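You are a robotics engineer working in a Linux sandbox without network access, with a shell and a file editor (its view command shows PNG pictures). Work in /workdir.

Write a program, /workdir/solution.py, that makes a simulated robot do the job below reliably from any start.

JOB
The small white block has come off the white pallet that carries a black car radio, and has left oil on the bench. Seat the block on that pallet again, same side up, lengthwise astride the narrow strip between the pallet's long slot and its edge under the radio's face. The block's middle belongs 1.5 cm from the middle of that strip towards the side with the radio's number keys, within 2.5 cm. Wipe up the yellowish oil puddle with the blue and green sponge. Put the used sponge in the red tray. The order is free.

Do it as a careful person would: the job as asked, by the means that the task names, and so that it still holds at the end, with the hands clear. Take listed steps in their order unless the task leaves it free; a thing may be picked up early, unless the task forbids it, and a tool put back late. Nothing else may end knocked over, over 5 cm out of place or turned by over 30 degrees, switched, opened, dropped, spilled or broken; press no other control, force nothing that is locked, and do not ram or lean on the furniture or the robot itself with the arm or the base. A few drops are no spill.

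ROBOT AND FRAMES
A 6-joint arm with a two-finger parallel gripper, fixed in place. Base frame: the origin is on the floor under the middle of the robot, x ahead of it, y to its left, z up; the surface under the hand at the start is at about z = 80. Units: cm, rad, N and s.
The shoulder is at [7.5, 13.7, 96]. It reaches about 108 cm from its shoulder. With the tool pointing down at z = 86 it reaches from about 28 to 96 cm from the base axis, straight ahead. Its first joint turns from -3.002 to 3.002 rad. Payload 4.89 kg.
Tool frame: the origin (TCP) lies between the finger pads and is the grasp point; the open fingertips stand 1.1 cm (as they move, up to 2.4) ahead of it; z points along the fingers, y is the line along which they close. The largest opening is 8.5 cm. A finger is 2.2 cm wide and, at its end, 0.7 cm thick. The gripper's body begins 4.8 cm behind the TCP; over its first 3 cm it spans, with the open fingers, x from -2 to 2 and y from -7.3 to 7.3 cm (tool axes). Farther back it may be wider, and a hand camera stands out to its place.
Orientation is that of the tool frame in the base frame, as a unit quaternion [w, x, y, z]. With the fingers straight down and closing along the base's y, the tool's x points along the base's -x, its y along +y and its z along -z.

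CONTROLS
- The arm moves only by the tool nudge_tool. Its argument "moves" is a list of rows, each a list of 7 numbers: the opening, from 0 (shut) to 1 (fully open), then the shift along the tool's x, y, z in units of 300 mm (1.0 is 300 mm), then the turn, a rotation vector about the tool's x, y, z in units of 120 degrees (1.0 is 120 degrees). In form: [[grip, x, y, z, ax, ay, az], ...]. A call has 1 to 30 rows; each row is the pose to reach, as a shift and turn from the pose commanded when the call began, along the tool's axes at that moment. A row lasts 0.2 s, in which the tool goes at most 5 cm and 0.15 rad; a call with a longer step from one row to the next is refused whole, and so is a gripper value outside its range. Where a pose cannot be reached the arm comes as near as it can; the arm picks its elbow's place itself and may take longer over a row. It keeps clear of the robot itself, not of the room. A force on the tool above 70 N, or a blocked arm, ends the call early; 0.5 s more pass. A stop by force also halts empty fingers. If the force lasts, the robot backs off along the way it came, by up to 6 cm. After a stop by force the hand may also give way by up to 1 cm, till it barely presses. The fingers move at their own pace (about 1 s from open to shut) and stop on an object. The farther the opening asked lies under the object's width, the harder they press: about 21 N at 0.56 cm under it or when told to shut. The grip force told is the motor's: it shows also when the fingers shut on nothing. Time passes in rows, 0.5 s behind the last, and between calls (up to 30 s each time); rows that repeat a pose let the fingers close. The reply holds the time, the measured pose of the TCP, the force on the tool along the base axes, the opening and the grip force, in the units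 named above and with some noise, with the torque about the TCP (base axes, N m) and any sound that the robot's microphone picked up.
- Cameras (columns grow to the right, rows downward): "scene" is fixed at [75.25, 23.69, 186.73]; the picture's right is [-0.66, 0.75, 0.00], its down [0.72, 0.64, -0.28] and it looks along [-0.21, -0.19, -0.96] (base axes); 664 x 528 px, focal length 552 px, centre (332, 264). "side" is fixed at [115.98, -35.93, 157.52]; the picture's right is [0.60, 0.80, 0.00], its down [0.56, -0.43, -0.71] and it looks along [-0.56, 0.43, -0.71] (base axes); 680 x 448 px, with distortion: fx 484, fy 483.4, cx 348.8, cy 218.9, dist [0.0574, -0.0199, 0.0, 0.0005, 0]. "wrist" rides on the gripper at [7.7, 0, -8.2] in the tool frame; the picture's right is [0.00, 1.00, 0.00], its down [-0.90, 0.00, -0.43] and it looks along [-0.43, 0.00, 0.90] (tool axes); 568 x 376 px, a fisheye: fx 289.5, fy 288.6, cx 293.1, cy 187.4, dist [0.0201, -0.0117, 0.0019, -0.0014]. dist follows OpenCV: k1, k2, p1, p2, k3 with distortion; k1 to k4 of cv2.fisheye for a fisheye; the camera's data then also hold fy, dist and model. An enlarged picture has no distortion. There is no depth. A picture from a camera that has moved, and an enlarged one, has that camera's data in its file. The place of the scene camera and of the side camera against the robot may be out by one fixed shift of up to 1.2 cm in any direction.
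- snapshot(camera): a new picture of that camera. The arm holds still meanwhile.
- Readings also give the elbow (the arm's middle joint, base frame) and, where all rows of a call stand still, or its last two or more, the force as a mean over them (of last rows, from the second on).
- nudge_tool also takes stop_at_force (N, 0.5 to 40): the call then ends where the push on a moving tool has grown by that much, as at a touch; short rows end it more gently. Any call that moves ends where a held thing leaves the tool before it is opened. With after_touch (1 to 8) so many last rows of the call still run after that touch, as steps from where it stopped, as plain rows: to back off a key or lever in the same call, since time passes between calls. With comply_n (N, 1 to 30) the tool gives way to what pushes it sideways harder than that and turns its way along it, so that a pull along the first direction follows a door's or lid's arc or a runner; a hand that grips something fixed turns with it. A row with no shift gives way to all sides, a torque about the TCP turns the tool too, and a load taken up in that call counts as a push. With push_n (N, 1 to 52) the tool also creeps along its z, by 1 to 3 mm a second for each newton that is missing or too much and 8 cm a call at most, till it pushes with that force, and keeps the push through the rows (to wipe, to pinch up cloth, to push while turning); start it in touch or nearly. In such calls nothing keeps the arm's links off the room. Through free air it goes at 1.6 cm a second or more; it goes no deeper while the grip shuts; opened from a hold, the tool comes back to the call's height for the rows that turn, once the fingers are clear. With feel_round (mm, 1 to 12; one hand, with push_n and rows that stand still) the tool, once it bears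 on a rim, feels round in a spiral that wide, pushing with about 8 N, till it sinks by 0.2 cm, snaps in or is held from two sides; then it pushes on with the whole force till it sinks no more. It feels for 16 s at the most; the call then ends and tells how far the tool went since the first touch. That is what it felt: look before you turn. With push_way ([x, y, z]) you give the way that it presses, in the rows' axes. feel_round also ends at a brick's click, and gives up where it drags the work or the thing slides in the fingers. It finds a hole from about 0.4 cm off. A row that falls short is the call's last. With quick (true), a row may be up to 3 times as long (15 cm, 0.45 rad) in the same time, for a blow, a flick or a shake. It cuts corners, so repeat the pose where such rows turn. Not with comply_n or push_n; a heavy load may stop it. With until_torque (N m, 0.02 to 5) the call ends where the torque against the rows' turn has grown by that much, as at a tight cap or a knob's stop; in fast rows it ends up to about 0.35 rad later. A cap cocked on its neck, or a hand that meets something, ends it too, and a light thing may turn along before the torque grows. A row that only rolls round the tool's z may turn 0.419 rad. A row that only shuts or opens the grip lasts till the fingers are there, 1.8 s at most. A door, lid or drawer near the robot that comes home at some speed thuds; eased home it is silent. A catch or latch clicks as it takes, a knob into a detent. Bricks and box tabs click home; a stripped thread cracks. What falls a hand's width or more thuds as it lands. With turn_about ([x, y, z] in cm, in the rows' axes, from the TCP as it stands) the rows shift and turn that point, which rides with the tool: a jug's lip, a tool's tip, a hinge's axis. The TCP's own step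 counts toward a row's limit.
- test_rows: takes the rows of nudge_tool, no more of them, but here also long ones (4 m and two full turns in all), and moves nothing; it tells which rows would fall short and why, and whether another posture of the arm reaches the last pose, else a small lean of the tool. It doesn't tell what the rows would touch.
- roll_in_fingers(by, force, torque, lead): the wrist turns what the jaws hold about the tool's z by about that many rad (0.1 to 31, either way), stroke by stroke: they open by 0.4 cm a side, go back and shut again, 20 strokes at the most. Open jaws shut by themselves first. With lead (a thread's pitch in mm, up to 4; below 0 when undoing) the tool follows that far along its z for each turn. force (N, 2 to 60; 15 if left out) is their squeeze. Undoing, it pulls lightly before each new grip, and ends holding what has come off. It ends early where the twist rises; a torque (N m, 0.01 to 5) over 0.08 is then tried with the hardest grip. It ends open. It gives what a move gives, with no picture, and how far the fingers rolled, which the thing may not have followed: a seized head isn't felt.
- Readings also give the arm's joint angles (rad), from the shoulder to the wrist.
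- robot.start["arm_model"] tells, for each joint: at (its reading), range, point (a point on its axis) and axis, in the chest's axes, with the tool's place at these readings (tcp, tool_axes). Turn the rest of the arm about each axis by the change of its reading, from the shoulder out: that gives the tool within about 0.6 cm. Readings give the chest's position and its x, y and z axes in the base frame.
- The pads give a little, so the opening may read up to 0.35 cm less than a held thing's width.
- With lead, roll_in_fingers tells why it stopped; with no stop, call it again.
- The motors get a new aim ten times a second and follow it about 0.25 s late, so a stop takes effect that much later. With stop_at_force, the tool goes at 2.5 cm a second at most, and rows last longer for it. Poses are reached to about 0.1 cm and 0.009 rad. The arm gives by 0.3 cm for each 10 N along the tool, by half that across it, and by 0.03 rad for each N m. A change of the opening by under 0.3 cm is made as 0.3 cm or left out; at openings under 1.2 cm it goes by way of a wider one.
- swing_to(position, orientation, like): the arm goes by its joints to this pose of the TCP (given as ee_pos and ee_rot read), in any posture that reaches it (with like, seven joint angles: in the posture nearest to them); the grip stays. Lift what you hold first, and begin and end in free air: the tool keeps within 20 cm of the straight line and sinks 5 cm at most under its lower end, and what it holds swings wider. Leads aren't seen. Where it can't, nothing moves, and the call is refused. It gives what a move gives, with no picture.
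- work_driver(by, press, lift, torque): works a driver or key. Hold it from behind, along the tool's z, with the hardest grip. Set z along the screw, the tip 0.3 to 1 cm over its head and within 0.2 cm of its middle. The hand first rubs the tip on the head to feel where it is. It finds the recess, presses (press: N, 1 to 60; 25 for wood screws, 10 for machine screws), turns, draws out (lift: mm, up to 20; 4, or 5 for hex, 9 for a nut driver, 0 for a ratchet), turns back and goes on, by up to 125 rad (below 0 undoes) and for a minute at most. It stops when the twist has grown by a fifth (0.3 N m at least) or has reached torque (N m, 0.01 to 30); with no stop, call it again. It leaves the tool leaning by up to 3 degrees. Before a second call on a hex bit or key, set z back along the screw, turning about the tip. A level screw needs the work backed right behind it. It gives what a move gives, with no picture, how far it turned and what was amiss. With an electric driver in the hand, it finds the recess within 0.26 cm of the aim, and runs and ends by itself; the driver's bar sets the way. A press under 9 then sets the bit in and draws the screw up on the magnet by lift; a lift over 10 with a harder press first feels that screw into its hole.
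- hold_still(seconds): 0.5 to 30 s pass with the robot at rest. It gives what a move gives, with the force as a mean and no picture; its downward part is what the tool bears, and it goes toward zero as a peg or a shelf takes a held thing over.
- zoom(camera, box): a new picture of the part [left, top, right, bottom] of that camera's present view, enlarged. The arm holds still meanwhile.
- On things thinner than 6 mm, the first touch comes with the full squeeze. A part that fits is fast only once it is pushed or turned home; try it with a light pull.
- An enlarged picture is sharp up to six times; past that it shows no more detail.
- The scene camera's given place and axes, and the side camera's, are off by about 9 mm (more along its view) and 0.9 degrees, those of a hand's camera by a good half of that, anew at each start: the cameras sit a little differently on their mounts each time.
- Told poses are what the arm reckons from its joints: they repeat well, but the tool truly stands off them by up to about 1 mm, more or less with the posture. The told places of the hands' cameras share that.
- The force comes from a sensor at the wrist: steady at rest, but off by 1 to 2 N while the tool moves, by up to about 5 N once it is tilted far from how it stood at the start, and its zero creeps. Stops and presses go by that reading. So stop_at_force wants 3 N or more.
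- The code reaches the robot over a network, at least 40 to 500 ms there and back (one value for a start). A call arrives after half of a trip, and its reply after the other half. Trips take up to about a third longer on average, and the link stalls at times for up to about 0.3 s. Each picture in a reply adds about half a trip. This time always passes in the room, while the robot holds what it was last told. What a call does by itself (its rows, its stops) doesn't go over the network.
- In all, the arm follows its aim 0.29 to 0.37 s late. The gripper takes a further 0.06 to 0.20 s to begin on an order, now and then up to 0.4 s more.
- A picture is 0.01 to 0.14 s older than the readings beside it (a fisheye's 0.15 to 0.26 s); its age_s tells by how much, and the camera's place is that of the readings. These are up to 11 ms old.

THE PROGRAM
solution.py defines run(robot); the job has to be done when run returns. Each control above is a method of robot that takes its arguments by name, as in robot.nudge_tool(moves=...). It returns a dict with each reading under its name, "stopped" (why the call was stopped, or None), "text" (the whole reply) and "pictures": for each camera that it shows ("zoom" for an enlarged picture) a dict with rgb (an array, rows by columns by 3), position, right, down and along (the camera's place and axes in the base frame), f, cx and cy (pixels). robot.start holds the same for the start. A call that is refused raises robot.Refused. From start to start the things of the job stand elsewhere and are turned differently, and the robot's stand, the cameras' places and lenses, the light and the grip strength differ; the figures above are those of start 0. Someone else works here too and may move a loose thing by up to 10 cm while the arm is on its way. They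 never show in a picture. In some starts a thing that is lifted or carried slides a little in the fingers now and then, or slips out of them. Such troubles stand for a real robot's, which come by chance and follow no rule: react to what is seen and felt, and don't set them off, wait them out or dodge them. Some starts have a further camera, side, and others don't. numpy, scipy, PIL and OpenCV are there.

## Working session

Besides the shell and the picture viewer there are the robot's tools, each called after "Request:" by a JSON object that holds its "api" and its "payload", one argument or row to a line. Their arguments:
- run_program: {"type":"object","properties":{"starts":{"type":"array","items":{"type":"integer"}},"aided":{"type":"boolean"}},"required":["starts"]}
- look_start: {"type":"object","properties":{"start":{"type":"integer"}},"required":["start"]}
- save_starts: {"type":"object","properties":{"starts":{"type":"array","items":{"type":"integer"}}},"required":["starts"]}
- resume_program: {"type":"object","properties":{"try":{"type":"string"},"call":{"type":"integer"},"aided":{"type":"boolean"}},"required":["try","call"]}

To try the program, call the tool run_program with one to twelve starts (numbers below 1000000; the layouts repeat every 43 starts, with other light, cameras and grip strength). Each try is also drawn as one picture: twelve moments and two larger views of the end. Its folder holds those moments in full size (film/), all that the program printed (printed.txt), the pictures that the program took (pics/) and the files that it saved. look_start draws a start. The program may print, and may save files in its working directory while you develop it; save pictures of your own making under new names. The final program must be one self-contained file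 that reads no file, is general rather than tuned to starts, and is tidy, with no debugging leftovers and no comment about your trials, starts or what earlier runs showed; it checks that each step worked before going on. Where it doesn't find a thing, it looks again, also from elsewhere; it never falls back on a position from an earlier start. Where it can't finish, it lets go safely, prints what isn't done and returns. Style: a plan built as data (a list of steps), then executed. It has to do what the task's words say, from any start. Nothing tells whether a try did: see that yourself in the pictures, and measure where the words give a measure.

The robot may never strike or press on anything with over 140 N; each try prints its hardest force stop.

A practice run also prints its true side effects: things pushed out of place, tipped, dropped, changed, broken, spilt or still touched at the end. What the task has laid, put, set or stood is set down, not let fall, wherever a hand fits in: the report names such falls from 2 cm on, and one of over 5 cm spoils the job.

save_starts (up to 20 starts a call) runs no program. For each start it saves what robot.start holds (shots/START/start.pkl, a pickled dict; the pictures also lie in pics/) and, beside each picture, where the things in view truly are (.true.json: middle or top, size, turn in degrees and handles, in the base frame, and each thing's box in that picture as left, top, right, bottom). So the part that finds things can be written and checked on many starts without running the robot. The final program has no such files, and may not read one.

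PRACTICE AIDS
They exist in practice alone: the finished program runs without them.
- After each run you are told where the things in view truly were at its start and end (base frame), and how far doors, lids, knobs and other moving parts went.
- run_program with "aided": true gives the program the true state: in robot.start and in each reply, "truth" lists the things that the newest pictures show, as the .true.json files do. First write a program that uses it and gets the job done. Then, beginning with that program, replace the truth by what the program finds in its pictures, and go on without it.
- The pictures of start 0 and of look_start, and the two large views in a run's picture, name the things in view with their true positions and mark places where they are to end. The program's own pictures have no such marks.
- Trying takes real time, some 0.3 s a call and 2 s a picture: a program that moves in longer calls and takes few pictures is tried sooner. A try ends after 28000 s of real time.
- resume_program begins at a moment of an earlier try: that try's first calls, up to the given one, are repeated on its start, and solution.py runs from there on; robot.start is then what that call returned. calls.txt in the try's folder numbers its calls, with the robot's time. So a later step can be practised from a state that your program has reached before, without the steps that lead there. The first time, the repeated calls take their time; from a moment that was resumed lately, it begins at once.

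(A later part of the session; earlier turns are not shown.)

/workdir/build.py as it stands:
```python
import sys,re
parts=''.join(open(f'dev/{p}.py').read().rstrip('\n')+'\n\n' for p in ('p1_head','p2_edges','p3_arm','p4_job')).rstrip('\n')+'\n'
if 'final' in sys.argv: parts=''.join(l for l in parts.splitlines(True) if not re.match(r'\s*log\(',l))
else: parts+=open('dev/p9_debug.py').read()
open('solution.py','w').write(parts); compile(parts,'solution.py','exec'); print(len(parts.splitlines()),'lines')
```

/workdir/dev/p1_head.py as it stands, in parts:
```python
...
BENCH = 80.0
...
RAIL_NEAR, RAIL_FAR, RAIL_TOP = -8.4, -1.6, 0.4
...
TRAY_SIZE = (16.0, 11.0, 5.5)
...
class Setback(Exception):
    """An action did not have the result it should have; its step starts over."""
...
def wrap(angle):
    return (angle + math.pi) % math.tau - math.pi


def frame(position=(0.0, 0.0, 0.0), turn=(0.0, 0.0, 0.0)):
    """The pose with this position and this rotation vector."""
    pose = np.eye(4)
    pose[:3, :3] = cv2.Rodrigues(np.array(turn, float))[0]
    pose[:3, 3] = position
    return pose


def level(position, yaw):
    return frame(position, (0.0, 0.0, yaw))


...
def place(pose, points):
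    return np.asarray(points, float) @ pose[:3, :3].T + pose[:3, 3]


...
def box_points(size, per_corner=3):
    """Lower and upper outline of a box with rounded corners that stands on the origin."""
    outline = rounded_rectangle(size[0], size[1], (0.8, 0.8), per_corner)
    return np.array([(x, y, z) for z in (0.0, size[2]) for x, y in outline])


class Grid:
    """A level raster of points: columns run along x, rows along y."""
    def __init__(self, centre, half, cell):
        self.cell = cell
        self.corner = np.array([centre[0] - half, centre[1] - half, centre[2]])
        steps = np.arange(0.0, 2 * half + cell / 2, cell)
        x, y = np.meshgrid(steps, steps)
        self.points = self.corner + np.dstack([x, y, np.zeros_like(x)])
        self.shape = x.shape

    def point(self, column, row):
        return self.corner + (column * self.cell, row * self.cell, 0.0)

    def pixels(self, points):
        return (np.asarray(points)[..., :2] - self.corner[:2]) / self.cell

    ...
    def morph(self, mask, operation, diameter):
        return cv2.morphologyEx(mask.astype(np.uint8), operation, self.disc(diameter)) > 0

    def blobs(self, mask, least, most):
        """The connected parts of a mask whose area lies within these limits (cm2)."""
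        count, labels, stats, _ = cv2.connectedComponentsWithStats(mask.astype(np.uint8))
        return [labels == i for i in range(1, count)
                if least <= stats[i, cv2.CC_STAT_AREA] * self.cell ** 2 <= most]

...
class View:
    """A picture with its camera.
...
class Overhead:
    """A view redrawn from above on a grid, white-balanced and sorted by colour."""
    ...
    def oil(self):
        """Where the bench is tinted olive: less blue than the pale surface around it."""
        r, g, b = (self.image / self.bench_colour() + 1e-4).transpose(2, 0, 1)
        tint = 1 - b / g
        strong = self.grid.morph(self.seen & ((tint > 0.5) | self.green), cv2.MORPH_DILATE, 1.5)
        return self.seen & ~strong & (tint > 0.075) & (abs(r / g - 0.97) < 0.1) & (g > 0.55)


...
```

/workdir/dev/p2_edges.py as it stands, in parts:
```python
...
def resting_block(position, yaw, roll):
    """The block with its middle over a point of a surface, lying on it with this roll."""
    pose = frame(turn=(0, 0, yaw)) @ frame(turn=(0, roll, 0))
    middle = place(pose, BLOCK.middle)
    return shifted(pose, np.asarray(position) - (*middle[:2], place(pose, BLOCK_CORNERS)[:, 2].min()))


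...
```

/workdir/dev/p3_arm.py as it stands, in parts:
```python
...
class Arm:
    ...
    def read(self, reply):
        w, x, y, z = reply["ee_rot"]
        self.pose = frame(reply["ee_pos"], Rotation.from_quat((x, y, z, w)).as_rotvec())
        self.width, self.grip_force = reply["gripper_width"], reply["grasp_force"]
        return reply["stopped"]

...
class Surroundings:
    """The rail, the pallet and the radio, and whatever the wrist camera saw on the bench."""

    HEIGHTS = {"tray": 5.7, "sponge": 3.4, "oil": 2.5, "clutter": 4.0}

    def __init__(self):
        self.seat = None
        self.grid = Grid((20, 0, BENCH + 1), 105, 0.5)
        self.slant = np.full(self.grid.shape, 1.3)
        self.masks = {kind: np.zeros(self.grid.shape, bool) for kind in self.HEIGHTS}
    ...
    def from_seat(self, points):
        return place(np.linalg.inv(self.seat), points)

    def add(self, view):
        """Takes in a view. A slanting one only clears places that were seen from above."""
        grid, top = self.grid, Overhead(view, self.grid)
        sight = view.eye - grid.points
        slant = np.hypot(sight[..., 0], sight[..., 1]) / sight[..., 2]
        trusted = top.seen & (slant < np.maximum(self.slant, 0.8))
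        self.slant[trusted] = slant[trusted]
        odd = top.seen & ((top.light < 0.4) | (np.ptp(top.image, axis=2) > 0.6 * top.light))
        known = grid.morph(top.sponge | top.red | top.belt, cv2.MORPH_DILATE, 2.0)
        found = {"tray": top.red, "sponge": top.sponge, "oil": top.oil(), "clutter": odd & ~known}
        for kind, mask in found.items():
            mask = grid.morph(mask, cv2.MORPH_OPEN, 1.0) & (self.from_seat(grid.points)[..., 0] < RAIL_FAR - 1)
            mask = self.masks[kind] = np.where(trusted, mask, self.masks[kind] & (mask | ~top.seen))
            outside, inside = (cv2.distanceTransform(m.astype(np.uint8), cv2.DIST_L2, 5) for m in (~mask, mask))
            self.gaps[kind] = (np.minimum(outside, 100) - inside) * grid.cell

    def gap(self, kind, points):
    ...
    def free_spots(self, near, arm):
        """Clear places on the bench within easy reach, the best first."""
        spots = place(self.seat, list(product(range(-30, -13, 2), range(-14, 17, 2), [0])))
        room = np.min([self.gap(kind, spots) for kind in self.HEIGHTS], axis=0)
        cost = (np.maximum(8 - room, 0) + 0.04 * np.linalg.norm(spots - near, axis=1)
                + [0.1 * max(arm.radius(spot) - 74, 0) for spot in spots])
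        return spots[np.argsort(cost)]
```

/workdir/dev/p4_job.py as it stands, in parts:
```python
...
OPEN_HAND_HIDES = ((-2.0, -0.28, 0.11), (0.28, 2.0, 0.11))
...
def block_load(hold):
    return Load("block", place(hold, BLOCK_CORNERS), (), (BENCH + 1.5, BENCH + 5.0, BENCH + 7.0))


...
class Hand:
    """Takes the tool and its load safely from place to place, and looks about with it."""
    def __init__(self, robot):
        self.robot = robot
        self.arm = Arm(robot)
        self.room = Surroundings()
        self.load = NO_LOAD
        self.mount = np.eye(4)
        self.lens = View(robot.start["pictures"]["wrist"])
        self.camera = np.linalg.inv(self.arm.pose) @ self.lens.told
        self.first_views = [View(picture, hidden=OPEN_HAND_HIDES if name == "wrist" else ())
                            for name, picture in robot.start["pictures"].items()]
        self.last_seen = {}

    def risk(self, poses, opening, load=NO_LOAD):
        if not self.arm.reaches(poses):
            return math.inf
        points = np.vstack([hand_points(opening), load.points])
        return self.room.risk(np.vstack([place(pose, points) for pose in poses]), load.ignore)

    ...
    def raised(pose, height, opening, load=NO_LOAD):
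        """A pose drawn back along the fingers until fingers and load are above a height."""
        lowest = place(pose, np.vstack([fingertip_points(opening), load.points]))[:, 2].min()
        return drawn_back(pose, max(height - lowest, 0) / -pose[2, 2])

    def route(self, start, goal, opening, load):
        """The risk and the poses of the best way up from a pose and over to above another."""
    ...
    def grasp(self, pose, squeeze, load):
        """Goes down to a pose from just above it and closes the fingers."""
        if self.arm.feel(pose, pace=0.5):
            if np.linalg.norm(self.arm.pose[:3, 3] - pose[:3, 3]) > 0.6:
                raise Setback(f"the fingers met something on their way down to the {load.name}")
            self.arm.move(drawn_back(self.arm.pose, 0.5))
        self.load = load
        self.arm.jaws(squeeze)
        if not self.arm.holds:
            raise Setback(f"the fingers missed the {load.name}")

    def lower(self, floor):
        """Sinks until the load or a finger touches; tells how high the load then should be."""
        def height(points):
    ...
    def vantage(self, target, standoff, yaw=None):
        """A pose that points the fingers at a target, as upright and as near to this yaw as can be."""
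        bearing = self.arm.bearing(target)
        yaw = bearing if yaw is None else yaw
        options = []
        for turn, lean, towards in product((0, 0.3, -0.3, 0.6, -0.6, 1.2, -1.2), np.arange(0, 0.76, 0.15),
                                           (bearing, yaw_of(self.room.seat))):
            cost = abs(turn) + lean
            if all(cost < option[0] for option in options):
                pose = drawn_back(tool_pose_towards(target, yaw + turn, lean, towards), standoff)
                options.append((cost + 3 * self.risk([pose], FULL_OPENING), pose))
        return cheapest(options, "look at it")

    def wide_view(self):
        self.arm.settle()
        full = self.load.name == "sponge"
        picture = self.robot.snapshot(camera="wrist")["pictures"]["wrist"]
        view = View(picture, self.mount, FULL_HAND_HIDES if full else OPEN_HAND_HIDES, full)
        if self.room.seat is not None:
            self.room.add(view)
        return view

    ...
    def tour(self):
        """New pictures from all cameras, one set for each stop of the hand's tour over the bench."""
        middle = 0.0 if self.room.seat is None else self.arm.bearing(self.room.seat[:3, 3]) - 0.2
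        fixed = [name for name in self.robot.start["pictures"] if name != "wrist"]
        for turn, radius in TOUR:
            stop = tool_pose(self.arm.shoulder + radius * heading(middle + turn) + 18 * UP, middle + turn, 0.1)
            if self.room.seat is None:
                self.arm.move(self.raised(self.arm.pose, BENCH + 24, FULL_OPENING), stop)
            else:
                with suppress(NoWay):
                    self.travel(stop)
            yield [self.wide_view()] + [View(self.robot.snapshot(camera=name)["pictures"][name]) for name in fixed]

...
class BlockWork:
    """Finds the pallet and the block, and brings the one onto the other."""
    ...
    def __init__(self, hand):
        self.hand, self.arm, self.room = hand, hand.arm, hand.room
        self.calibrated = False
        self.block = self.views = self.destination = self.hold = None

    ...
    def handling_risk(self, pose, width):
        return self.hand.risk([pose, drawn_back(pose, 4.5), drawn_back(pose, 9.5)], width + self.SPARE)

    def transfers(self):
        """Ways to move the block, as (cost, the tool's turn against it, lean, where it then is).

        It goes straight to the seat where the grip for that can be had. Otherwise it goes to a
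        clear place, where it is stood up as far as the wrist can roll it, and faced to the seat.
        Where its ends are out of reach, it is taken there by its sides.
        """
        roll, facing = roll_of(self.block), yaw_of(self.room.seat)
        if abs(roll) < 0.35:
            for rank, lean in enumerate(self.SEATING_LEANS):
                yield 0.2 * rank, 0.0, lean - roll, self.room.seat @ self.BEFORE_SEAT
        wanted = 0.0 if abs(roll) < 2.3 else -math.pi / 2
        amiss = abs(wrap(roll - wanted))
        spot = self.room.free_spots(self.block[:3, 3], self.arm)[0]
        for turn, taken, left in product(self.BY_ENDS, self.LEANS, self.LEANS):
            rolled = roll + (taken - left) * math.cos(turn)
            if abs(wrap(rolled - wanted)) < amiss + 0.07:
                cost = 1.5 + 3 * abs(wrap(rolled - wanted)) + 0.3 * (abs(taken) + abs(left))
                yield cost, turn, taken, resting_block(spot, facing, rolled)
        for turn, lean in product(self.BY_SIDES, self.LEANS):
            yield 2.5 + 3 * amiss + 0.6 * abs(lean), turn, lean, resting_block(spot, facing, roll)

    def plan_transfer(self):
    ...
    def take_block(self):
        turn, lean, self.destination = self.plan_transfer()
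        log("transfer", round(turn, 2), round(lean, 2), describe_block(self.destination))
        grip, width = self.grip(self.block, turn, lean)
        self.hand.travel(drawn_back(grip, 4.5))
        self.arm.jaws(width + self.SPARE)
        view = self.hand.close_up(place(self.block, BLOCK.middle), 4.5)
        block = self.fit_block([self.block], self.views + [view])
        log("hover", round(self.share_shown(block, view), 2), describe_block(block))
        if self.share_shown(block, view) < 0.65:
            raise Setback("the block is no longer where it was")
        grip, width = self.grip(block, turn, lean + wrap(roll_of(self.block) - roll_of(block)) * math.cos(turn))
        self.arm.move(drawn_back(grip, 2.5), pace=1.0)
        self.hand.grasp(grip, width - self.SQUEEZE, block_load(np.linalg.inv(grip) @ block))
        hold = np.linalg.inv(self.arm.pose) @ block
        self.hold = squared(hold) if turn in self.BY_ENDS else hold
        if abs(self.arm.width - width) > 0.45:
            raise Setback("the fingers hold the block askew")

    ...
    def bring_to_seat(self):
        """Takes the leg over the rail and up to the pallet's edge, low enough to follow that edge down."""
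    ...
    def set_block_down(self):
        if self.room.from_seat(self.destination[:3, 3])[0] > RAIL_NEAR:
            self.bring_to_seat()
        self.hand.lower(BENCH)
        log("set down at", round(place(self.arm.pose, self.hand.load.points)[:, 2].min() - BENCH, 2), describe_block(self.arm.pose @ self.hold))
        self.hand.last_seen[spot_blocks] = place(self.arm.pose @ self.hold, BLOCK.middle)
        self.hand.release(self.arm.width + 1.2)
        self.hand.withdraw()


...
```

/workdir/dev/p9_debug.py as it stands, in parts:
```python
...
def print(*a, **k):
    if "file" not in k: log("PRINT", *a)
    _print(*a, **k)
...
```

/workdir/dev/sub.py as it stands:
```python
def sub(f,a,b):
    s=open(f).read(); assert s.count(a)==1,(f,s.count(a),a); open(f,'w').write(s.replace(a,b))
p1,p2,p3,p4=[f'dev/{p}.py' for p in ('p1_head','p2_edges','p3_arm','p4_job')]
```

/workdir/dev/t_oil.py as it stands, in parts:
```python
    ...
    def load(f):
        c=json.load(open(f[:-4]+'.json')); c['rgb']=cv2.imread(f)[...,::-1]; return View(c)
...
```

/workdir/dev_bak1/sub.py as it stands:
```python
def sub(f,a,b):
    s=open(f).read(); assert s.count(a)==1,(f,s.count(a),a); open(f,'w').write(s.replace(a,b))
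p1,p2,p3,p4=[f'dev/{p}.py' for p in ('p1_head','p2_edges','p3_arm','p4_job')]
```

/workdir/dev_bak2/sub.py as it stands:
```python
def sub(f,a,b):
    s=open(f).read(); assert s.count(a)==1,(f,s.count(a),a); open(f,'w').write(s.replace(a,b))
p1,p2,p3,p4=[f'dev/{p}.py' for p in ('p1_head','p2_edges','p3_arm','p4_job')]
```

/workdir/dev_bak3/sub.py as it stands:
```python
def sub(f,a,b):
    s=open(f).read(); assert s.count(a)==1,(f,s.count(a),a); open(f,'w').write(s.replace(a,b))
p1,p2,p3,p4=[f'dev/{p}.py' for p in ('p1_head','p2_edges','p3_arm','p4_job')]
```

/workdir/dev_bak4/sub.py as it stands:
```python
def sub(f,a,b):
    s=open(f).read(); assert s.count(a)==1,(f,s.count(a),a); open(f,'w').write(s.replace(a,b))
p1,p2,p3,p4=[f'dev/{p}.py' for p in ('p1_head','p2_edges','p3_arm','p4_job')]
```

```bash
cd /workdir && cat dev/t_reach2.py; cat > dev/t_81.py <<'E'
import sys,pickle,glob,json,types
src=''.join(open(f'dev/{p}.py').read()+'\n' for p in ('p1_head','p2_edges','p3_arm','p4_job')); exec(src)
def log(*a): pass
def describe(p): return ''
describe_block=describe
R=types.SimpleNamespace(start=pickle.load(open('shots/38/start.pkl','rb')))
h=Hand(R); h.room.seat=level((47.5,71.08,80),math.radians(89.7)); h.mount=frame((.01,-.3,-.39),(-.0059,.0047,.0063))
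for n in range(1,int(sys.argv[1])):
    P=pickle.load(open(f'runs/029_start81/p{n:02d}.pkl','rb'))['pictures']
    if 'wrist' in P: h.room.add(View(P['wrist'],h.mount,OPEN_HAND_HIDES))
b=BlockWork(h); b.block=resting_block((61.37,41.01,80),math.radians(89.7),0)
for cost,turn,lean,dest in list(b.transfers())[:3]:
    grip,w=b.grip(b.block,turn,lean); hold=np.linalg.inv(grip)@b.block; goal=dest@np.linalg.inv(hold)
    print(cost,lean,b.handling_risk(grip,w),b.handling_risk(goal,w),h.route(grip,goal,w,block_load(hold))[0])
    for hgt in (81.5,85,87):
        last=h.raised(goal,hgt,w,block_load(hold)); print('  ',hgt,h.risk([last],w,block_load(hold)),np.round(last[:3,3],1))
m=h.room.masks; im=np.dstack([m['sponge']*255,m['oil']*255+m['clutter']*120,m['tray']*255]).astype('u1')
c=h.room.grid.pixels(np.array([47.5,55,80])).astype(int); im=np.ascontiguousarray(im[c[1]-60:c[1]+60,c[0]-70:c[0]+70][::-1]); cv2.circle(im,(70,60-32),2,(255,255,255),-1)
cv2.imwrite('tmp/a.png',cv2.resize(im,None,fx=4,fy=4,interpolation=0))
E
python3 dev/t_81.py 16
```

```text
exec(open('/workdir/dev/t_lib.py').read())
from multiprocessing import Pool
costs=[]
def log(*a):
    if a[0]=='choose': costs.append(a[2])
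class Fake: 
    Refused=ValueError
    start=pickle.load(open('shots/1/start.pkl','rb'))
hand=Hand(Fake()); sw=SpongeWork(hand); home=hand.arm.pose
def stand(d,l,yaw): hand.room.seat=level((0,0,80),yaw)@frame((d,-l,0))
STANDS=[(81,57.3,math.pi/4),(71,47.3,0),(71,57.3,0),(71,57.3,math.pi/2),(76,47.3,math.pi/4)]
def sponge(a):
    st,x,y=a; stand(*st); s=''; sw.tray=None; hand.load=NO_LOAD
    for yaw in np.arange(0,math.pi,math.pi/6):
        pos=place(hand.room.seat,(x,y,0))
        try:
            hand.arm.pose=hand.vantage(pos+UP,22.)
            g,o=sw.sponge_grip(Fit(level(pos,yaw),SPONGE_SIZES[0],1,1))
            c=hand.route(hand.arm.pose,drawn_back(g,8),8.5,NO_LOAD)[0]
            s+='.' if costs[-1]+c<.9 else 'r' if c<math.inf else 'R'
        except NoWay: s+='X'
    return s
def tray(a):
    st,x,y=a; stand(*st); s=''
    pud=place(hand.room.seat,(-39.2,4.2,3.1)); g=tool_pose(pud,hand.arm.bearing(pud))
    sw.hold=np.linalg.inv(g)@level((*pud[:2],80),yaw_of(g)); hand.load=sponge_load(sw.hold,SPONGE_SIZES[0]); hand.arm.opening=4.5
    for yaw in np.arange(0,math.pi,math.pi/4):
        sw.tray=level(place(hand.room.seat,(x,y,0)),yaw); hand.arm.pose=shifted(g,2*UP)
        try:
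            hand.vantage(sw.tray[:3,3]+UP,22.)
            p=sw.pose_over_tray(); k=costs[-1]; c=hand.route(hand.arm.pose,p,4.5,hand.load)[0]
            s+='R' if c==math.inf else '.' if k<0 else str(min(int(k*10),9))
        except NoWay: s+='X'
    return s
if __name__=='__main__':
  with Pool(2) as P:
    for st in STANDS:
        print('stand',st)
        for x in (-11,-16,-30,-52):
            print(' sponge',x,*P.map(sponge,[(st,x,y) for y in (-3,5,15,25,35,44)]))
    for st in STANDS[:1]+STANDS[2:4]:
        print('stand',st)
        for x in (-34,-42,-50):
            print(' tray',x,*P.map(tray,[(st,x,y) for y in (-46,-42,-36,-12)]))
0.0 0.36 0 2.098449945449829 0.5
   81.5 2.091605787987132 [47.5 65.1 84.1]
   85 1.7000000000000002 [47.5 63.8 87.5]
   87 0 [47.5 63.  89.5]
0.2 0.28 0 2.098449945449829 0.5
   81.5 2.0 [47.5 65.2 84.1]
   85 1.5037400413421098 [47.5 64.2 87.5]
   87 0 [47.5 63.6 89.5]
0.4 0.45 0 2.598449945449829 0.5
   81.5 2.2012817373112883 [47.5 64.9 84.1]
   85 1.7000000000000002 [47.5 63.2 87.5]
   87 0 [47.5 62.3 89.5]
```

View /workdir/tmp/a.png

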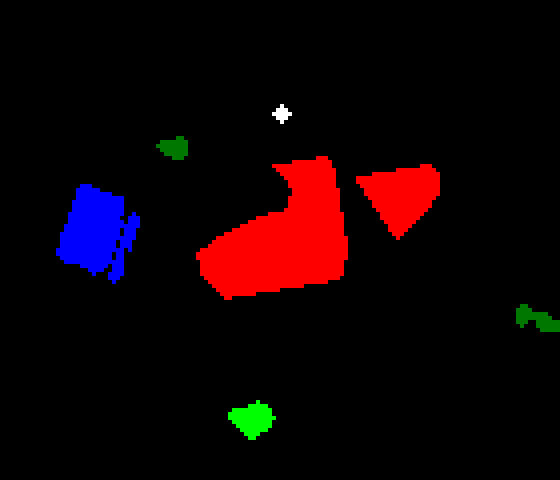

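```bash
cd /workdir && cp -r dev dev_bak5 && python3 - <<'E'
exec(open('dev/sub.py').read())
sub(p3,'''    """The rail, the pallet and the radio, and whatever the wrist camera saw on the bench."""''','''    """The rail, the pallet and the radio, and whatever the cameras saw on the bench."""''')
sub(p3,'''    def add(self, view):
        """Takes in a view. A slanting one only clears places that were seen from above."""
''','''    def mark(self, kind, mask):
        self.masks[kind] = mask
        outside, inside = (cv2.distanceTransform(m.astype(np.uint8), cv2.DIST_L2, 5) for m in (~mask, mask))
        self.gaps[kind] = (np.minimum(outside, 100) - np.minimum(inside, 100)) * self.grid.cell

    def tray_in(self, view):
        """Where a view shows the tray and where it rules it out: red must show at its foot and at its rim."""
        foot, rim = (Overhead(view, self.grid.at_height(BENCH + z)) for z in (0.0, TRAY_SIZE[2]))
        absent = [top.seen & ~self.grid.morph(top.red | top.sponge, cv2.MORPH_CLOSE, 1.5) for top in (foot, rim)]
        return self.grid.morph(foot.red & rim.red, cv2.MORPH_OPEN, 1.0), absent[0] | absent[1]

    def add_from_afar(self, view):
        """Takes in the tray from a fixed camera, if it shows where it was not known to be."""
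        shown = np.any([self.masks["tray"], *self.grid.blobs(self.tray_in(view)[0], 20, 400)], axis=0)
        if (shown & (self.gaps["tray"] > 3)).sum() * self.grid.cell ** 2 > 15:
            log("tray news", (shown & (self.gaps["tray"] > 3)).sum() * self.grid.cell ** 2)
            self.mark("tray", shown)

    def add(self, view):
        """Takes in a view of the wrist camera. A slanting one only clears places that were seen from above."""
''')
sub(p3,'''        found = {"tray": top.red, "sponge": top.sponge, "oil": top.oil(), "clutter": odd & ~known}
        for kind, mask in found.items():
            mask = grid.morph(mask, cv2.MORPH_OPEN, 1.0) & (self.from_seat(grid.points)[..., 0] < RAIL_FAR - 1)
            mask = self.masks[kind] = np.where(trusted, mask, self.masks[kind] & (mask | ~top.seen))
            outside, inside = (cv2.distanceTransform(m.astype(np.uint8), cv2.DIST_L2, 5) for m in (~mask, mask))
            self.gaps[kind] = (np.minimum(outside, 100) - inside) * grid.cell
''','''        on_bench = self.from_seat(grid.points)[..., 0] < RAIL_FAR - 1
        for kind, mask in (("sponge", top.sponge), ("oil", top.oil()), ("clutter", odd & ~known)):
            mask = grid.morph(mask, cv2.MORPH_OPEN, 1.0) & on_bench
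            self.mark(kind, np.where(trusted, mask, self.masks[kind] & (mask | ~top.seen)))
        shown, absent = self.tray_in(view)
        self.mark("tray", on_bench & (shown | (self.masks["tray"] & ~(absent & (slant < 1.3)))))
''')
sub(p1,'''        self.cell = cell
        self.corner =''','''        self.centre, self.half, self.cell = centre, half, cell
        self.corner =''')
sub(p1,'''    def point(self, column, row):''','''    def at_height(self, height):
        return Grid((*self.centre[:2], height), self.half, self.cell)

    def point(self, column, row):''')
sub(p4,'''                            for name, picture in robot.start["pictures"].items()]
        self.last_seen = {}
''','''                            for name, picture in robot.start["pictures"].items()]
        self.fixed_cameras = [name for name in robot.start["pictures"] if name != "wrist"]
        for name in self.fixed_cameras:
            self.room.add_from_afar(View(robot.start["pictures"][name]))
        self.last_seen = {}
''')
sub(p4,'''        """Goes down to a pose from just above it and closes the fingers."""''','''        """Goes down to a pose from just above it, closes the fingers and looks whether the tray was moved."""''')
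sub(p4,'''            raise Setback(f"the fingers missed the {load.name}")
''','''            raise Setback(f"the fingers missed the {load.name}")
        for view in self.fixed_views():
            self.room.add_from_afar(view)
''')
sub(p4,'''    def wide_view(self):''','''    def fixed_views(self):
        return [View(self.robot.snapshot(camera=name)["pictures"][name]) for name in self.fixed_cameras]

    def wide_view(self):''')
sub(p4,'''        fixed = [name for name in self.robot.start["pictures"] if name != "wrist"]
        for turn''','''        for turn''')
sub(p4,'''            yield [self.wide_view()] + [View(self.robot.snapshot(camera=name)["pictures"][name]) for name in fixed]''','''            yield [self.wide_view()] + self.fixed_views()''')
sub(p4,'''        self.calibrated = False
        self.block =''','''        self.calibrated, self.moves_aside = False, 0
        self.block =''')
sub(p4,'''        Where its ends are out of reach, it is taken there by its sides.
        """''','''        Where its ends are out of reach, it is taken there by its sides. Each move aside makes
        the next one dearer, so that they come to an end.
        """''')
sub(p4,'''        spot = self.room.free_spots(self.block[:3, 3], self.arm)[0]
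        for turn, taken''','''        spot = self.room.free_spots(self.block[:3, 3], self.arm)[0]
        aside = 1.5 + 3 * self.moves_aside
        for turn, taken''')
sub(p4,'''cost = 1.5 + 3 * abs(wrap(rolled''','''cost = aside + 3 * abs(wrap(rolled''')
sub(p4,'''yield 2.5 + 3 * amiss''','''yield aside + 1 + 3 * amiss''')
sub(p4,'''        if self.room.from_seat(self.destination[:3, 3])[0] > RAIL_NEAR:
            self.bring_to_seat()
''','''        if self.room.from_seat(self.destination[:3, 3])[0] > RAIL_NEAR:
            self.moves_aside = 0
            self.bring_to_seat()
        else:
            self.moves_aside += 1
''')
E
cat > dev/t_81.py <<'E'
import sys,pickle,glob,json,types,time
src=''.join(open(f'dev/{p}.py').read()+'\n' for p in ('p1_head','p2_edges','p3_arm','p4_job')); exec(src)
def log(*a):
    if a[0]=='tray news': print(*a)
def describe(p): return ''
describe_block=describe
R=types.SimpleNamespace(start=pickle.load(open('shots/38/start.pkl','rb')))
h=Hand(R); h.room.seat=level((47.5,71.08,80),math.radians(89.7)); h.mount=frame((.01,-.3,-.39),(-.0059,.0047,.0063))
tiles=[]
def draw(tag,T):
    m=h.room.masks; im=np.dstack([m['sponge']*255,m['oil']*255+m['clutter']*120,m['tray']*255]).astype('u1')
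    im=cv2.resize(im,None,fx=2,fy=2,interpolation=0)
    cv2.polylines(im,[np.round(h.room.grid.pixels(place(level(T,math.radians(100)),box_points(TRAY_SIZE)[:12]))*2+.5).astype(np.int32)],True,(255,255,255))
    c=(h.room.grid.pixels(np.array([47.5,55,80]))*2).astype(int); im=np.ascontiguousarray(im[c[1]-110:c[1]+110,c[0]-130:c[0]+130][::-1]); cv2.circle(im,(130,110-64),3,(255,255,255),-1); cv2.putText(im,tag,(3,16),0,.5,(0,255,255),1); tiles.append(im)
draw('start',(56.5,53.8,80))
for n in range(1,int(sys.argv[1])):
    P=pickle.load(open(f'runs/029_start81/p{n:02d}.pkl','rb'))['pictures']
    if 'wrist' in P:
        t=time.time(); h.room.add(View(P['wrist'],h.mount,OPEN_HAND_HIDES)); print(time.time()-t); draw(str(n),(56.5,53.8,80) if n<9 else (46.6,54.3,80))
b=BlockWork(h); b.block=resting_block((61.37,41.01,80),math.radians(89.7),0)
for cost,turn,lean,dest in list(b.transfers())[:3]:
    grip,w=b.grip(b.block,turn,lean); hold=np.linalg.inv(grip)@b.block; goal=dest@np.linalg.inv(hold)
    print(cost,lean,b.handling_risk(grip,w),b.handling_risk(goal,w),h.route(grip,goal,w,block_load(hold))[0])
cv2.imwrite('tmp/a.png',np.hstack(tiles))
E
python3 dev/t_81.py 16
```

```text
tray news 168.75
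0.19863200187683105
0.19648241996765137
0.19747495651245117
0.0 0.36 0 0 0.5
0.2 0.28 0 0 0.5
0.4 0.45 0 0 0.5
```

View /workdir/tmp/a.png

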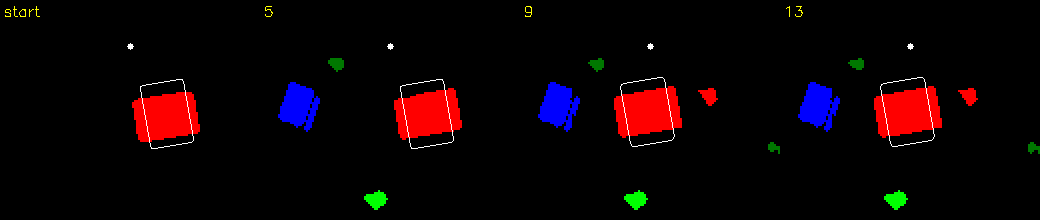

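```bash
cd /workdir && cat > dev/t_traymap.py <<'E'
import sys,pickle,glob,json,types,time
src=''.join(open(f'dev/{p}.py').read()+'\n' for p in ('p1_head','p2_edges','p3_arm','p4_job')); exec(src)
news=[]
def log(*a):
    if a[0]=='tray news': news.append(round(a[1]))
out=[]
for d in sorted(glob.glob('shots/*'),key=lambda d:int(d.split('/')[1])):
    T={}
    for f in glob.glob(d+'/pics/*.true.json'):
        for t in json.load(open(f))['things']: T[t['name']]=t
    news.clear(); h=Hand(types.SimpleNamespace(start=pickle.load(open(d+'/start.pkl','rb'))))
    t=T['reject tray']; inv=np.linalg.inv(level((*t['centre'][:2],80),math.radians(t['yaw']+90)))
    P=h.room.grid.points[h.room.masks['tray']]; b=(abs(place(inv,P)[:,:2])-(8,5.5)).max(axis=1) if len(P) else np.zeros(1)
    e=T['pallet front edge']; seat=level((*e['top'][:2],80),np.radians(e['yaw']+90))
    out.append('%s %s in%.0f out%.1f far%.0f @%s'%(d[6:],news[:],(b<0).sum()/4,b[b<6].max(),(b>=6).sum()/4,np.round(place(np.linalg.inv(seat),t['centre'])[:2]).astype(int)))
for i in range(0,len(out),2): print('%-52s%s'%tuple(out[i:i+2]))
E
python3 dev/t_traymap.py
```

```text
0 [164] in136 out1.8 far0 @[-39 -14]                1 [155] in133 out1.5 far0 @[-40 -24]
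2 [177] in167 out0.6 far0 @[-37 -15]                3 [163] in139 out1.6 far0 @[-41 -42]
4 [170] in144 out1.5 far0 @[-40 -19]                5 [167] in146 out1.2 far0 @[-46 -25]
6 [169] in163 out0.4 far0 @[-43 -32]                7 [177] in152 out1.4 far0 @[-37 -13]
8 [178] in165 out1.1 far0 @[-36 -13]                9 [166] in157 out0.5 far0 @[-41 -14]
10 [184] in164 out1.0 far0 @[-37 -38]               11 [168] in160 out0.5 far0 @[-37 -21]
12 [169] in142 out1.5 far0 @[-46 -13]               13 [164] in139 out1.6 far0 @[-41 -27]
14 [163] in132 out2.0 far0 @[-42 -34]               15 [177] in138 out1.7 far0 @[-42 -19]
16 [171] in164 out0.3 far0 @[-43 -25]               17 [170] in149 out1.2 far0 @[-40 -28]
18 [168] in157 out1.0 far0 @[-46 -26]               19 [164] in144 out1.7 far0 @[-42 -29]
23 [173] in156 out1.3 far0 @[-44 -15]               24 [157] in151 out0.4 far0 @[-44 -17]
25 [167] in132 out1.9 far0 @[-48 -17]               26 [169] in139 out1.5 far0 @[-44 -27]
27 [161] in141 out1.3 far0 @[-43 -23]               28 [160] in138 out1.5 far0 @[-38 -27]
29 [172] in160 out0.8 far0 @[-41 -17]               30 [165] in131 out2.1 far0 @[-43 -16]
31 [174] in161 out0.6 far0 @[-38 -23]               32 [170] in139 out1.3 far0 @[-41 -14]
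33 [167] in158 out0.5 far0 @[-36 -12]               34 [168] in138 out1.8 far0 @[-46 -13]
35 [167] in132 out1.5 far0 @[-47 -36]               36 [166] in147 out1.4 far0 @[-42 -35]
37 [159] in140 out1.2 far0 @[-42 -33]               38 [169] in158 out0.6 far0 @[-17  -9]
39 [171] in149 out1.5 far0 @[-45 -20]               40 [166] in145 out1.2 far0 @[-36 -16]
41 [161] in133 out1.9 far0 @[-39 -27]               42 [163] in154 out0.4 far0 @[-40 -23]
43 [162] in152 out0.9 far0 @[-39 -14]               44 [172] in160 out0.7 far0 @[-40 -24]
45 [170] in142 out1.2 far0 @[-37 -15]               46 [170] in152 out1.1 far0 @[-41 -42]
47 [169] in142 out1.7 far0 @[-40 -19]               48 [171] in159 out0.8 far0 @[-46 -25]
49 [167] in158 out0.7 far0 @[-43 -32]               50 [177] in154 out1.3 far0 @[-37 -13]
51 [170] in158 out0.9 far0 @[-36 -13]               52 [168] in160 out0.6 far0 @[-41 -14]
53 [167] in145 out2.1 far0 @[-37 -38]               54 [163] in155 out0.8 far0 @[-37 -21]
55 [167] in160 out0.7 far0 @[-46 -13]               56 [162] in155 out0.4 far0 @[-41 -27]
57 [167] in132 out2.0 far0 @[-42 -34]               58 [176] in150 out1.1 far0 @[-42 -19]
59 [176] in160 out0.9 far0 @[-43 -25]               60 [167] in148 out0.9 far0 @[-40 -28]
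61 [167] in158 out0.5 far0 @[-46 -26]               62 [170] in140 out1.2 far0 @[-42 -29]
```

```bash
cd /workdir && python3 - <<'E'
exec(open('dev/sub.py').read())
sub(p4,'''        self.calibrated, self.moves_aside = False, 0
''','''        self.calibrated = self.just_set_aside = False
''')
sub(p4,'''        Where its ends are out of reach, it is taken there by its sides. Each move aside makes
        the next one dearer, so that they come to an end.
''','''        Where its ends are out of reach, it is taken there by its sides. A block that was just
        set aside is only set aside again as a last resort.
''')
sub(p4,'''        aside = 1.5 + 3 * self.moves_aside
''','''        aside = 10.0 if self.just_set_aside else 1.5
''')
sub(p4,'''        if self.room.from_seat(self.destination[:3, 3])[0] > RAIL_NEAR:
            self.moves_aside = 0
            self.bring_to_seat()
        else:
            self.moves_aside += 1
''','''        self.just_set_aside = self.room.from_seat(self.destination[:3, 3])[0] < RAIL_NEAR
        if not self.just_set_aside:
            self.bring_to_seat()
''')
sub(p4,'''        turn, lean, self.destination = self.plan_transfer()
''','''        turn, lean, self.destination = self.plan_transfer()
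        self.just_set_aside = False
''')
E
python3 build.py
```

```text
1647 lines
```

Request:
{"api": "run_program", "payload": {
  "starts": [81,124,167,119],
  "aided": true
}}

```text
start 81: the program ran to its end; ended at 257 s after 153 calls; force stops 0; side effects: none; picture: runs/030_start81/film.png
truly, at the start (base frame, cm): small white edge block middle [52.2, 43.8, 80.9], turned 164.0 degrees; pallet front edge top [47.3, 71.0, 80.0], turned 0.0 degrees; sponge middle [25.1, 54.9, 81.6]; reject tray middle [56.5, 53.8, 82.7], turned 100.0 degrees; scan button middle [7.8, 48.5, 82.6], slid to -0.0 (shut 0.0, open 0.2); yellow code scanner middle [9.0, 48.5, 81.3], turned 0.0 degrees
truly, at the end (base frame, cm): small white edge block middle [47.4, 71.1, 80.9], turned 0.0 degrees; pallet front edge top [47.3, 71.0, 80.0], turned 0.0 degrees; sponge middle [56.4, 53.8, 82.0]; reject tray middle [56.5, 53.8, 82.7], turned 100.0 degrees; screwdriver bit middle [73.2, 46.7, 83.1], turned to -0.0 degrees (shut 0.0, open 360.0); screwdriver chuck middle [75.8, 46.7, 83.1], slid to -0.0 (shut 0.0, open 0.3); pan head screw middle [71.9, 54.1, 80.7], turned -133.0 degrees; radio number one key middle [54.2, 76.3, 92.1], slid to -0.0 (shut 0.0, open 0.1); radio eject key middle [55.7, 76.7, 93.6], slid to -0.0 (shut 0.0, open 0.1); steel screw dish middle [71.5, 55.5, 80.9], turned 0.0 degrees; radio upper right soft key middle [52.2, 75.9, 90.2], slid to -0.0 (shut 0.0, open 0.1); pan head screw middle [72.1, 55.2, 80.7], turned 109.0 degrees; radio number four key middle [54.2, 76.1, 90.8], slid to -0.0 (shut 0.0, open 0.1); radio number two key middle [55.7, 76.4, 92.1], slid to -0.0 (shut 0.0, open 0.1); radio upper left soft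 key middle [39.9, 75.9, 90.2], slid to -0.0 (shut 0.0, open 0.1); radio power key middle [36.4, 76.7, 93.6], slid to -0.0 (shut 0.0, open 0.1)
truly, parts that move: scan button slides from 0 (shut) to 2 (open) mm: -0 at the start, -0 to -0 on the way, -0 at the end; radio eject key slides from 0 (shut) to 1 (open) mm: -0 at the start, -0 to -0 on the way, -0 at the end; radio number one key slides from 0 (shut) to 1 (open) mm: -0 at the start, -0 to -0 on the way, -0 at the end; radio power key slides from 0 (shut) to 1 (open) mm: -0 at the start, -0 to -0 on the way, -0 at the end; radio upper right soft key slides from 0 (shut) to 1 (open) mm: -0 at the start, -0 to -0 on the way, -0 at the end; radio number two key slides from 0 (shut) to 1 (open) mm: -0 at the start, -0 to -0 on the way, -0 at the end; radio am key slides from 0 (shut) to 1 (open) mm: -0 at the start, -0 to -0 on the way, -0 at the end; radio number four key slides from 0 (shut) to 1 (open) mm: -0 at the start, -0 to -0 on the way, -0 at the end
setback: the block is no longer where it was
done: the pallet is found and measured
done: the block is seated on the pallet
done: the oil is wiped up
done: the sponge is laid in the red tray
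done: the block is in its seat at the end
done: the hand is clear of the work

start 124: the program ran to its end; ended at 264 s after 136 calls; force stops 0; side effects: none; picture: runs/030_start124/film.png
truly, at the start (base frame, cm): small white edge block middle [52.2, 43.8, 80.9], turned 164.0 degrees; pallet front edge top [47.3, 71.0, 80.0], turned 0.0 degrees; sponge middle [25.1, 54.9, 81.6]; reject tray middle [56.5, 53.8, 82.7], turned 100.0 degrees
truly, at the end (base frame, cm): small white edge block middle [47.6, 71.1, 80.9], turned 0.0 degrees; pallet front edge top [47.3, 71.0, 80.0], turned 0.0 degrees; sponge middle [56.6, 53.6, 82.0]; reject tray middle [56.5, 53.8, 82.7], turned 100.0 degrees; screwdriver bit middle [73.2, 46.7, 83.1], turned to -0.0 degrees (shut 0.0, open 360.0); screwdriver chuck middle [75.8, 46.7, 83.1], slid to -0.0 (shut 0.0, open 0.3); radio number one key middle [54.2, 76.3, 92.1], slid to -0.0 (shut 0.0, open 0.1); radio eject key middle [55.7, 76.7, 93.6], slid to -0.0 (shut 0.0, open 0.1); steel screw dish middle [71.5, 55.5, 80.9], turned 0.0 degrees; radio upper right soft key middle [52.2, 75.9, 90.2], slid to -0.0 (shut 0.0, open 0.1); radio number four key middle [54.2, 76.1, 90.8], slid to -0.0 (shut 0.0, open 0.1); radio number two key middle [55.7, 76.4, 92.1], slid to -0.0 (shut 0.0, open 0.1); radio upper left soft key middle [39.9, 75.9, 90.2], slid to -0.0 (shut 0.0, open 0.1); radio power key middle [36.4, 76.7, 93.6], slid to -0.0 (shut 0.0, open 0.1); radio am key middle [37.3, 76.3, 92.0], slid to -0.0 (shut 0.0, open 0.1); radio number five key middle [55.7, 76.3, 90.8], slid to -0.0 (shut 0.0, open 0.1)
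truly, parts that move: radio power key slides from 0 (shut) to 1 (open) mm: -0 at the start, -0 to -0 on the way, -0 at the end; radio am key slides from 0 (shut) to 1 (open) mm: -0 at the start, -0 to -0 on the way, -0 at the end; radio upper left soft key slides from 0 (shut) to 1 (open) mm: -0 at the start, -0 to -0 on the way, -0 at the end; radio fm key slides from 0 (shut) to 1 (open) mm: -0 at the start, -0 to -0 on the way, -0 at the end; radio eject key slides from 0 (shut) to 1 (open) mm: -0 at the start, -0 to -0 on the way, -0 at the end; radio number one key slides from 0 (shut) to 1 (open) mm: -0 at the start, -0 to -0 on the way, -0 at the end; radio disc key slides from 0 (shut) to 1 (open) mm: -0 at the start, -0 to -0 on the way, -0 at the end; radio upper right soft key slides from 0 (shut) to 1 (open) mm: -0 at the start, -0 to -0 on the way, -0 at the end
done: the pallet is found and measured
done: the block is seated on the pallet
done: the oil is wiped up
done: the sponge is laid in the red tray
done: the block is in its seat at the end
done: the hand is clear of the work

start 167: the program ran to its end; ended at 275 s after 137 calls; force stops 0; side effects: none; picture: runs/030_start167/film.png
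truly, at the start (base frame, cm): small white edge block middle [52.2, 43.8, 80.9], turned 164.0 degrees; pallet front edge top [47.3, 71.0, 80.0], turned 0.0 degrees; sponge middle [25.1, 54.9, 81.6]; reject tray middle [56.5, 53.8, 82.7], turned 100.0 degrees; screwdriver bit middle [73.2, 46.7, 83.1], turned to -0.0 degrees (shut 0.0, open 360.0); screwdriver chuck middle [75.8, 46.7, 83.1], slid to -0.0 (shut 0.0, open 0.3)
truly, at the end (base frame, cm): small white edge block middle [47.4, 71.1, 80.9], turned 0.0 degrees; pallet front edge top [47.3, 71.0, 80.0], turned 0.0 degrees; sponge middle [56.5, 53.8, 82.0]; reject tray middle [56.5, 53.8, 82.7], turned 100.0 degrees; screwdriver bit middle [73.2, 46.7, 83.1], turned to -0.0 degrees (shut 0.0, open 360.0); screwdriver chuck middle [75.8, 46.7, 83.1], slid to -0.0 (shut 0.0, open 0.3); radio number one key middle [54.2, 76.3, 92.1], slid to -0.0 (shut 0.0, open 0.1); radio eject key middle [55.7, 76.7, 93.6], slid to -0.0 (shut 0.0, open 0.1); radio upper right soft key middle [52.2, 75.9, 90.2], slid to -0.0 (shut 0.0, open 0.1); steel screw dish middle [71.5, 55.5, 80.9], turned 0.0 degrees; radio number four key middle [54.2, 76.1, 90.8], slid to -0.0 (shut 0.0, open 0.1); radio number two key middle [55.7, 76.4, 92.1], slid to -0.0 (shut 0.0, open 0.1); radio upper left soft key middle [39.9, 75.9, 90.2], slid to -0.0 (shut 0.0, open 0.1); radio power key middle [36.4, 76.7, 93.6], slid to -0.0 (shut 0.0, open 0.1); radio am key middle [37.3, 76.3, 92.0], slid to -0.0 (shut 0.0, open 0.1); radio number five key middle [55.7, 76.3, 90.8], slid to -0.0 (shut 0.0, open 0.1)
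truly, parts that move: screwdriver bit turns from 0 (shut) to 360 (open) degrees: -0 at the start, -0 to -0 on the way, -0 at the end; screwdriver chuck slides from 0 (shut) to 3 (open) mm: -0 at the start, -0 to -0 on the way, -0 at the end; radio power key slides from 0 (shut) to 1 (open) mm: -0 at the start, -0 to -0 on the way, -0 at the end; radio am key slides from 0 (shut) to 1 (open) mm: -0 at the start, -0 to -0 on the way, -0 at the end; radio upper left soft key slides from 0 (shut) to 1 (open) mm: -0 at the start, -0 to -0 on the way, -0 at the end; radio eject key slides from 0 (shut) to 1 (open) mm: -0 at the start, -0 to -0 on the way, -0 at the end; radio fm key slides from 0 (shut) to 1 (open) mm: -0 at the start, -0 to -0 on the way, -0 at the end; radio number one key slides from 0 (shut) to 1 (open) mm: -0 at the start, -0 to -0 on the way, -0 at the end
done: the pallet is found and measured
done: the block is seated on the pallet
done: the oil is wiped up
done: the sponge is laid in the red tray
done: the block is in its seat at the end
done: the hand is clear of the work

start 119: the program ran to its end; ended at 234 s after 134 calls; force stops 0; side effects: none; picture: runs/030_start119/film.png
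truly, at the start (base frame, cm): small white edge block middle [82.7, -2.8, 80.9], turned -55.0 degrees; pallet front edge top [94.3, 20.3, 80.0], turned -45.0 degrees; sponge middle [60.1, 13.2, 81.6]; reject tray middle [76.9, -13.9, 82.7], turned 137.0 degrees; label printer plug middle [40.5, 49.7, 86.2], turned -45.0 degrees; printer lid middle [21.2, 43.8, 88.2], turned to -0.0 degrees (shut 0.0, open 110.0); blue print button middle [18.0, 36.3, 87.7], slid to -0.0 (shut 0.0, open 0.2); scan button middle [50.4, 32.3, 82.6], slid to -0.0 (shut 0.0, open 0.2); label printer cord middle [34.1, 47.7, 80.8]; label printer middle [18.8, 41.4, 83.9], turned -45.0 degrees; yellow code scanner middle [51.3, 31.5, 81.3], turned -45.0 degrees; ink pad middle [11.2, 57.8, 80.8], turned 45.0 degrees
truly, at the end (base frame, cm): small white edge block middle [94.6, 20.2, 80.9], turned -45.0 degrees; pallet front edge top [94.3, 20.3, 80.0], turned -45.0 degrees; sponge middle [76.7, -13.8, 82.0]; reject tray middle [76.9, -13.9, 82.7], turned 137.0 degrees; screwdriver bit middle [95.4, -15.2, 83.1], turned to -0.0 degrees (shut 0.0, open 360.0); screwdriver chuck middle [97.2, -17.0, 83.1], slid to -0.0 (shut 0.0, open 0.3); radio number one key middle [102.8, 19.2, 92.1], slid to -0.0 (shut 0.0, open 0.1); steel screw dish middle [100.4, -7.8, 80.9], turned -45.0 degrees; radio eject key middle [104.2, 18.4, 93.6], slid to -0.0 (shut 0.0, open 0.1); radio upper right soft key middle [101.1, 20.3, 90.2], slid to -0.0 (shut 0.0, open 0.1); radio number four key middle [102.7, 19.1, 90.8], slid to -0.0 (shut 0.0, open 0.1); radio number two key middle [104.0, 18.2, 92.1], slid to -0.0 (shut 0.0, open 0.1); radio upper left soft key middle [92.4, 29.0, 90.2], slid to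 -0.0 (shut 0.0, open 0.1); radio power key middle [90.5, 32.0, 93.6], slid to -0.0 (shut 0.0, open 0.1); radio am key middle [91.0, 31.1, 92.0], slid to -0.0 (shut 0.0, open 0.1); radio number five key middle [103.9, 18.1, 90.8], slid to -0.0 (shut 0.0, open 0.1)
truly, parts that move: printer lid turns from 0 (shut) to 110 (open) degrees: -0 at the start, -0 to -0 on the way, -0 at the end; blue print button slides from 0 (shut) to 2 (open) mm: -0 at the start, -0 to -0 on the way, -0 at the end; scan button slides from 0 (shut) to 2 (open) mm: -0 at the start, -0 to -0 on the way, -0 at the end; radio power key slides from 0 (shut) to 1 (open) mm: -0 at the start, -0 to -0 on the way, -0 at the end; radio am key slides from 0 (shut) to 1 (open) mm: -0 at the start, -0 to -0 on the way, -0 at the end; radio upper left soft key slides from 0 (shut) to 1 (open) mm: -0 at the start, -0 to -0 on the way, -0 at the end; radio eject key slides from 0 (shut) to 1 (open) mm: -0 at the start, -0 to -0 on the way, -0 at the end; radio number one key slides from 0 (shut) to 1 (open) mm: -0 at the start, -0 to -0 on the way, -0 at the end
done: the pallet is found and measured
done: the block is seated on the pallet
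done: the oil is wiped up
done: the sponge is laid in the red tray
done: the block is in its seat at the end
done: the hand is clear of the work
```

```bash
cd /workdir && for s in 81 124 167 119; do echo "== $s"; grep -E "^(tray news|choose (take|get|wipe|reach)|transfer|seated|PRINT setback|sighting spot_b)" runs/030_start$s/log.txt | grep -v "get there 0.0$" | sed -E 's/yaw.*//' | tr '\n' '|' | cut -c1-1100; echo; done; python3 - <<'E'
import re
for s in (81,124,167,119):
    L=open(f'/workdir/runs/030_start{s}/log.txt').read().splitlines()
    i=[k for k,l in enumerate(L) if l.startswith('hold ')][-1]
    print(s,[l[5:40] for l in L[i-5:i] if l.startswith('move')])
E
```

```text
== 81
tray news 171.5|choose get there 0.05|sighting spot_blocks 0.11 [52.8 44.2 81. ]|seated? -27.36 -4.82 -0.01 2.866|choose take the block 1.97|transfer 3.14 0.24 [59.39 41.04 80.9 ] |choose get there 0.05|seated? -29.83 -11.93 0.01 0.005|choose take the block 0.54|transfer 0.0 0.36 [47.46 66.57 82.5 ] |PRINT setback: the block is no longer where it was|seated? -32.04 -16.64 0.09 0.006|choose take the block 0.54|transfer 0.0 0.36 [47.46 66.57 82.5 ] |choose get there 0.5|seated? -0.11 0.05 0.1 0.005|choose take the sponge 0.0|choose take the sponge 0.0|choose wipe 0.23|choose reach into the tray -0.69|choose get there 0.37|seated? -0.1 0.06 0.08 0.005|

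== 124
tray news 171.75|tray news 24.5|sighting spot_blocks 0.09 [53.8 47.8 81. ]|seated? -27.33 -4.91 -0.1 2.868|choose take the block 1.9|transfer 3.14 0.12 [59.31 41.16 80.9 ] |choose get there 0.25|seated? -29.83 -12.17 -0.15 0.01|choose take the block 0.74|transfer 0.0 0.29 [47.42 66.71 82.5 ] |choose get there 0.5|seated? -0.03 -0.16 -0.1 0.001|choose take the sponge 0.0|choose take the sponge 0.0|choose wipe 0.23|choose reach into the tray -0.69|choose get there 0.3|seated? -0.02 -0.17 -0.12 0.001|

== 167
tray news 168.75|sighting spot_blocks 0.08 [50.8 43.5 81. ]|seated? -27.26 -4.81 0.1 2.867|choose take the block 1.9|transfer 0.0 0.0 [59.3  41.04 80.9 ] |choose get there 0.05|seated? -29.9 -11.88 0.03 0.007|choose take the block 0.54|transfer 0.0 0.37 [47.4  66.59 82.5 ] |choose get there 0.5|choose get there 0.03|seated? 0.04 0.06 0.1 0.004|choose take the sponge 0.0|choose take the sponge 0.0|choose wipe 0.23|choose reach into the tray -0.68|choose get there 0.37|seated? 0.02 0.08 0.11 0.006|

== 119
tray news 177.0|sighting spot_blocks 0.11 [83.  -4.2 81. ]|seated? -24.56 -8.06 -0.04 0.172|choose take the block 1.66|transfer 0.0 -0.24 [80.34  3.24 80.9 ] |seated? -21.56 -2.13 -0.06 0.007|choose take the block 0.01|transfer 0.0 0.37 [91.34 17.   82.5 ] |seated? -0.03 -0.14 0.08 0.001|choose take the sponge 0.02|choose take the sponge 0.02|choose wipe 0.14|choose reach into the tray -0.67|choose get there 0.4|seated? -0.02 -0.13 0.03 0.001|

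81 ['20 [49.49 60.91 89.36] yaw 1.57 lea', '9 [47.41 65.1  84.13] yaw 1.56 lean']
124 ['20 [47.45 63.99 88.64] yaw 1.57 lea', '5 [47.48 65.24 84.34] yaw 1.57 lean']
167 ['20 [47.5  63.41 88.5 ] yaw 1.57 lea', '5 [47.44 65.07 84.11] yaw 1.56 lean']
119 ['20 [89.84 15.15 84.04] yaw 0.78 lea', '1 [90.21 15.88 84.16] yaw 0.78 lean']
```

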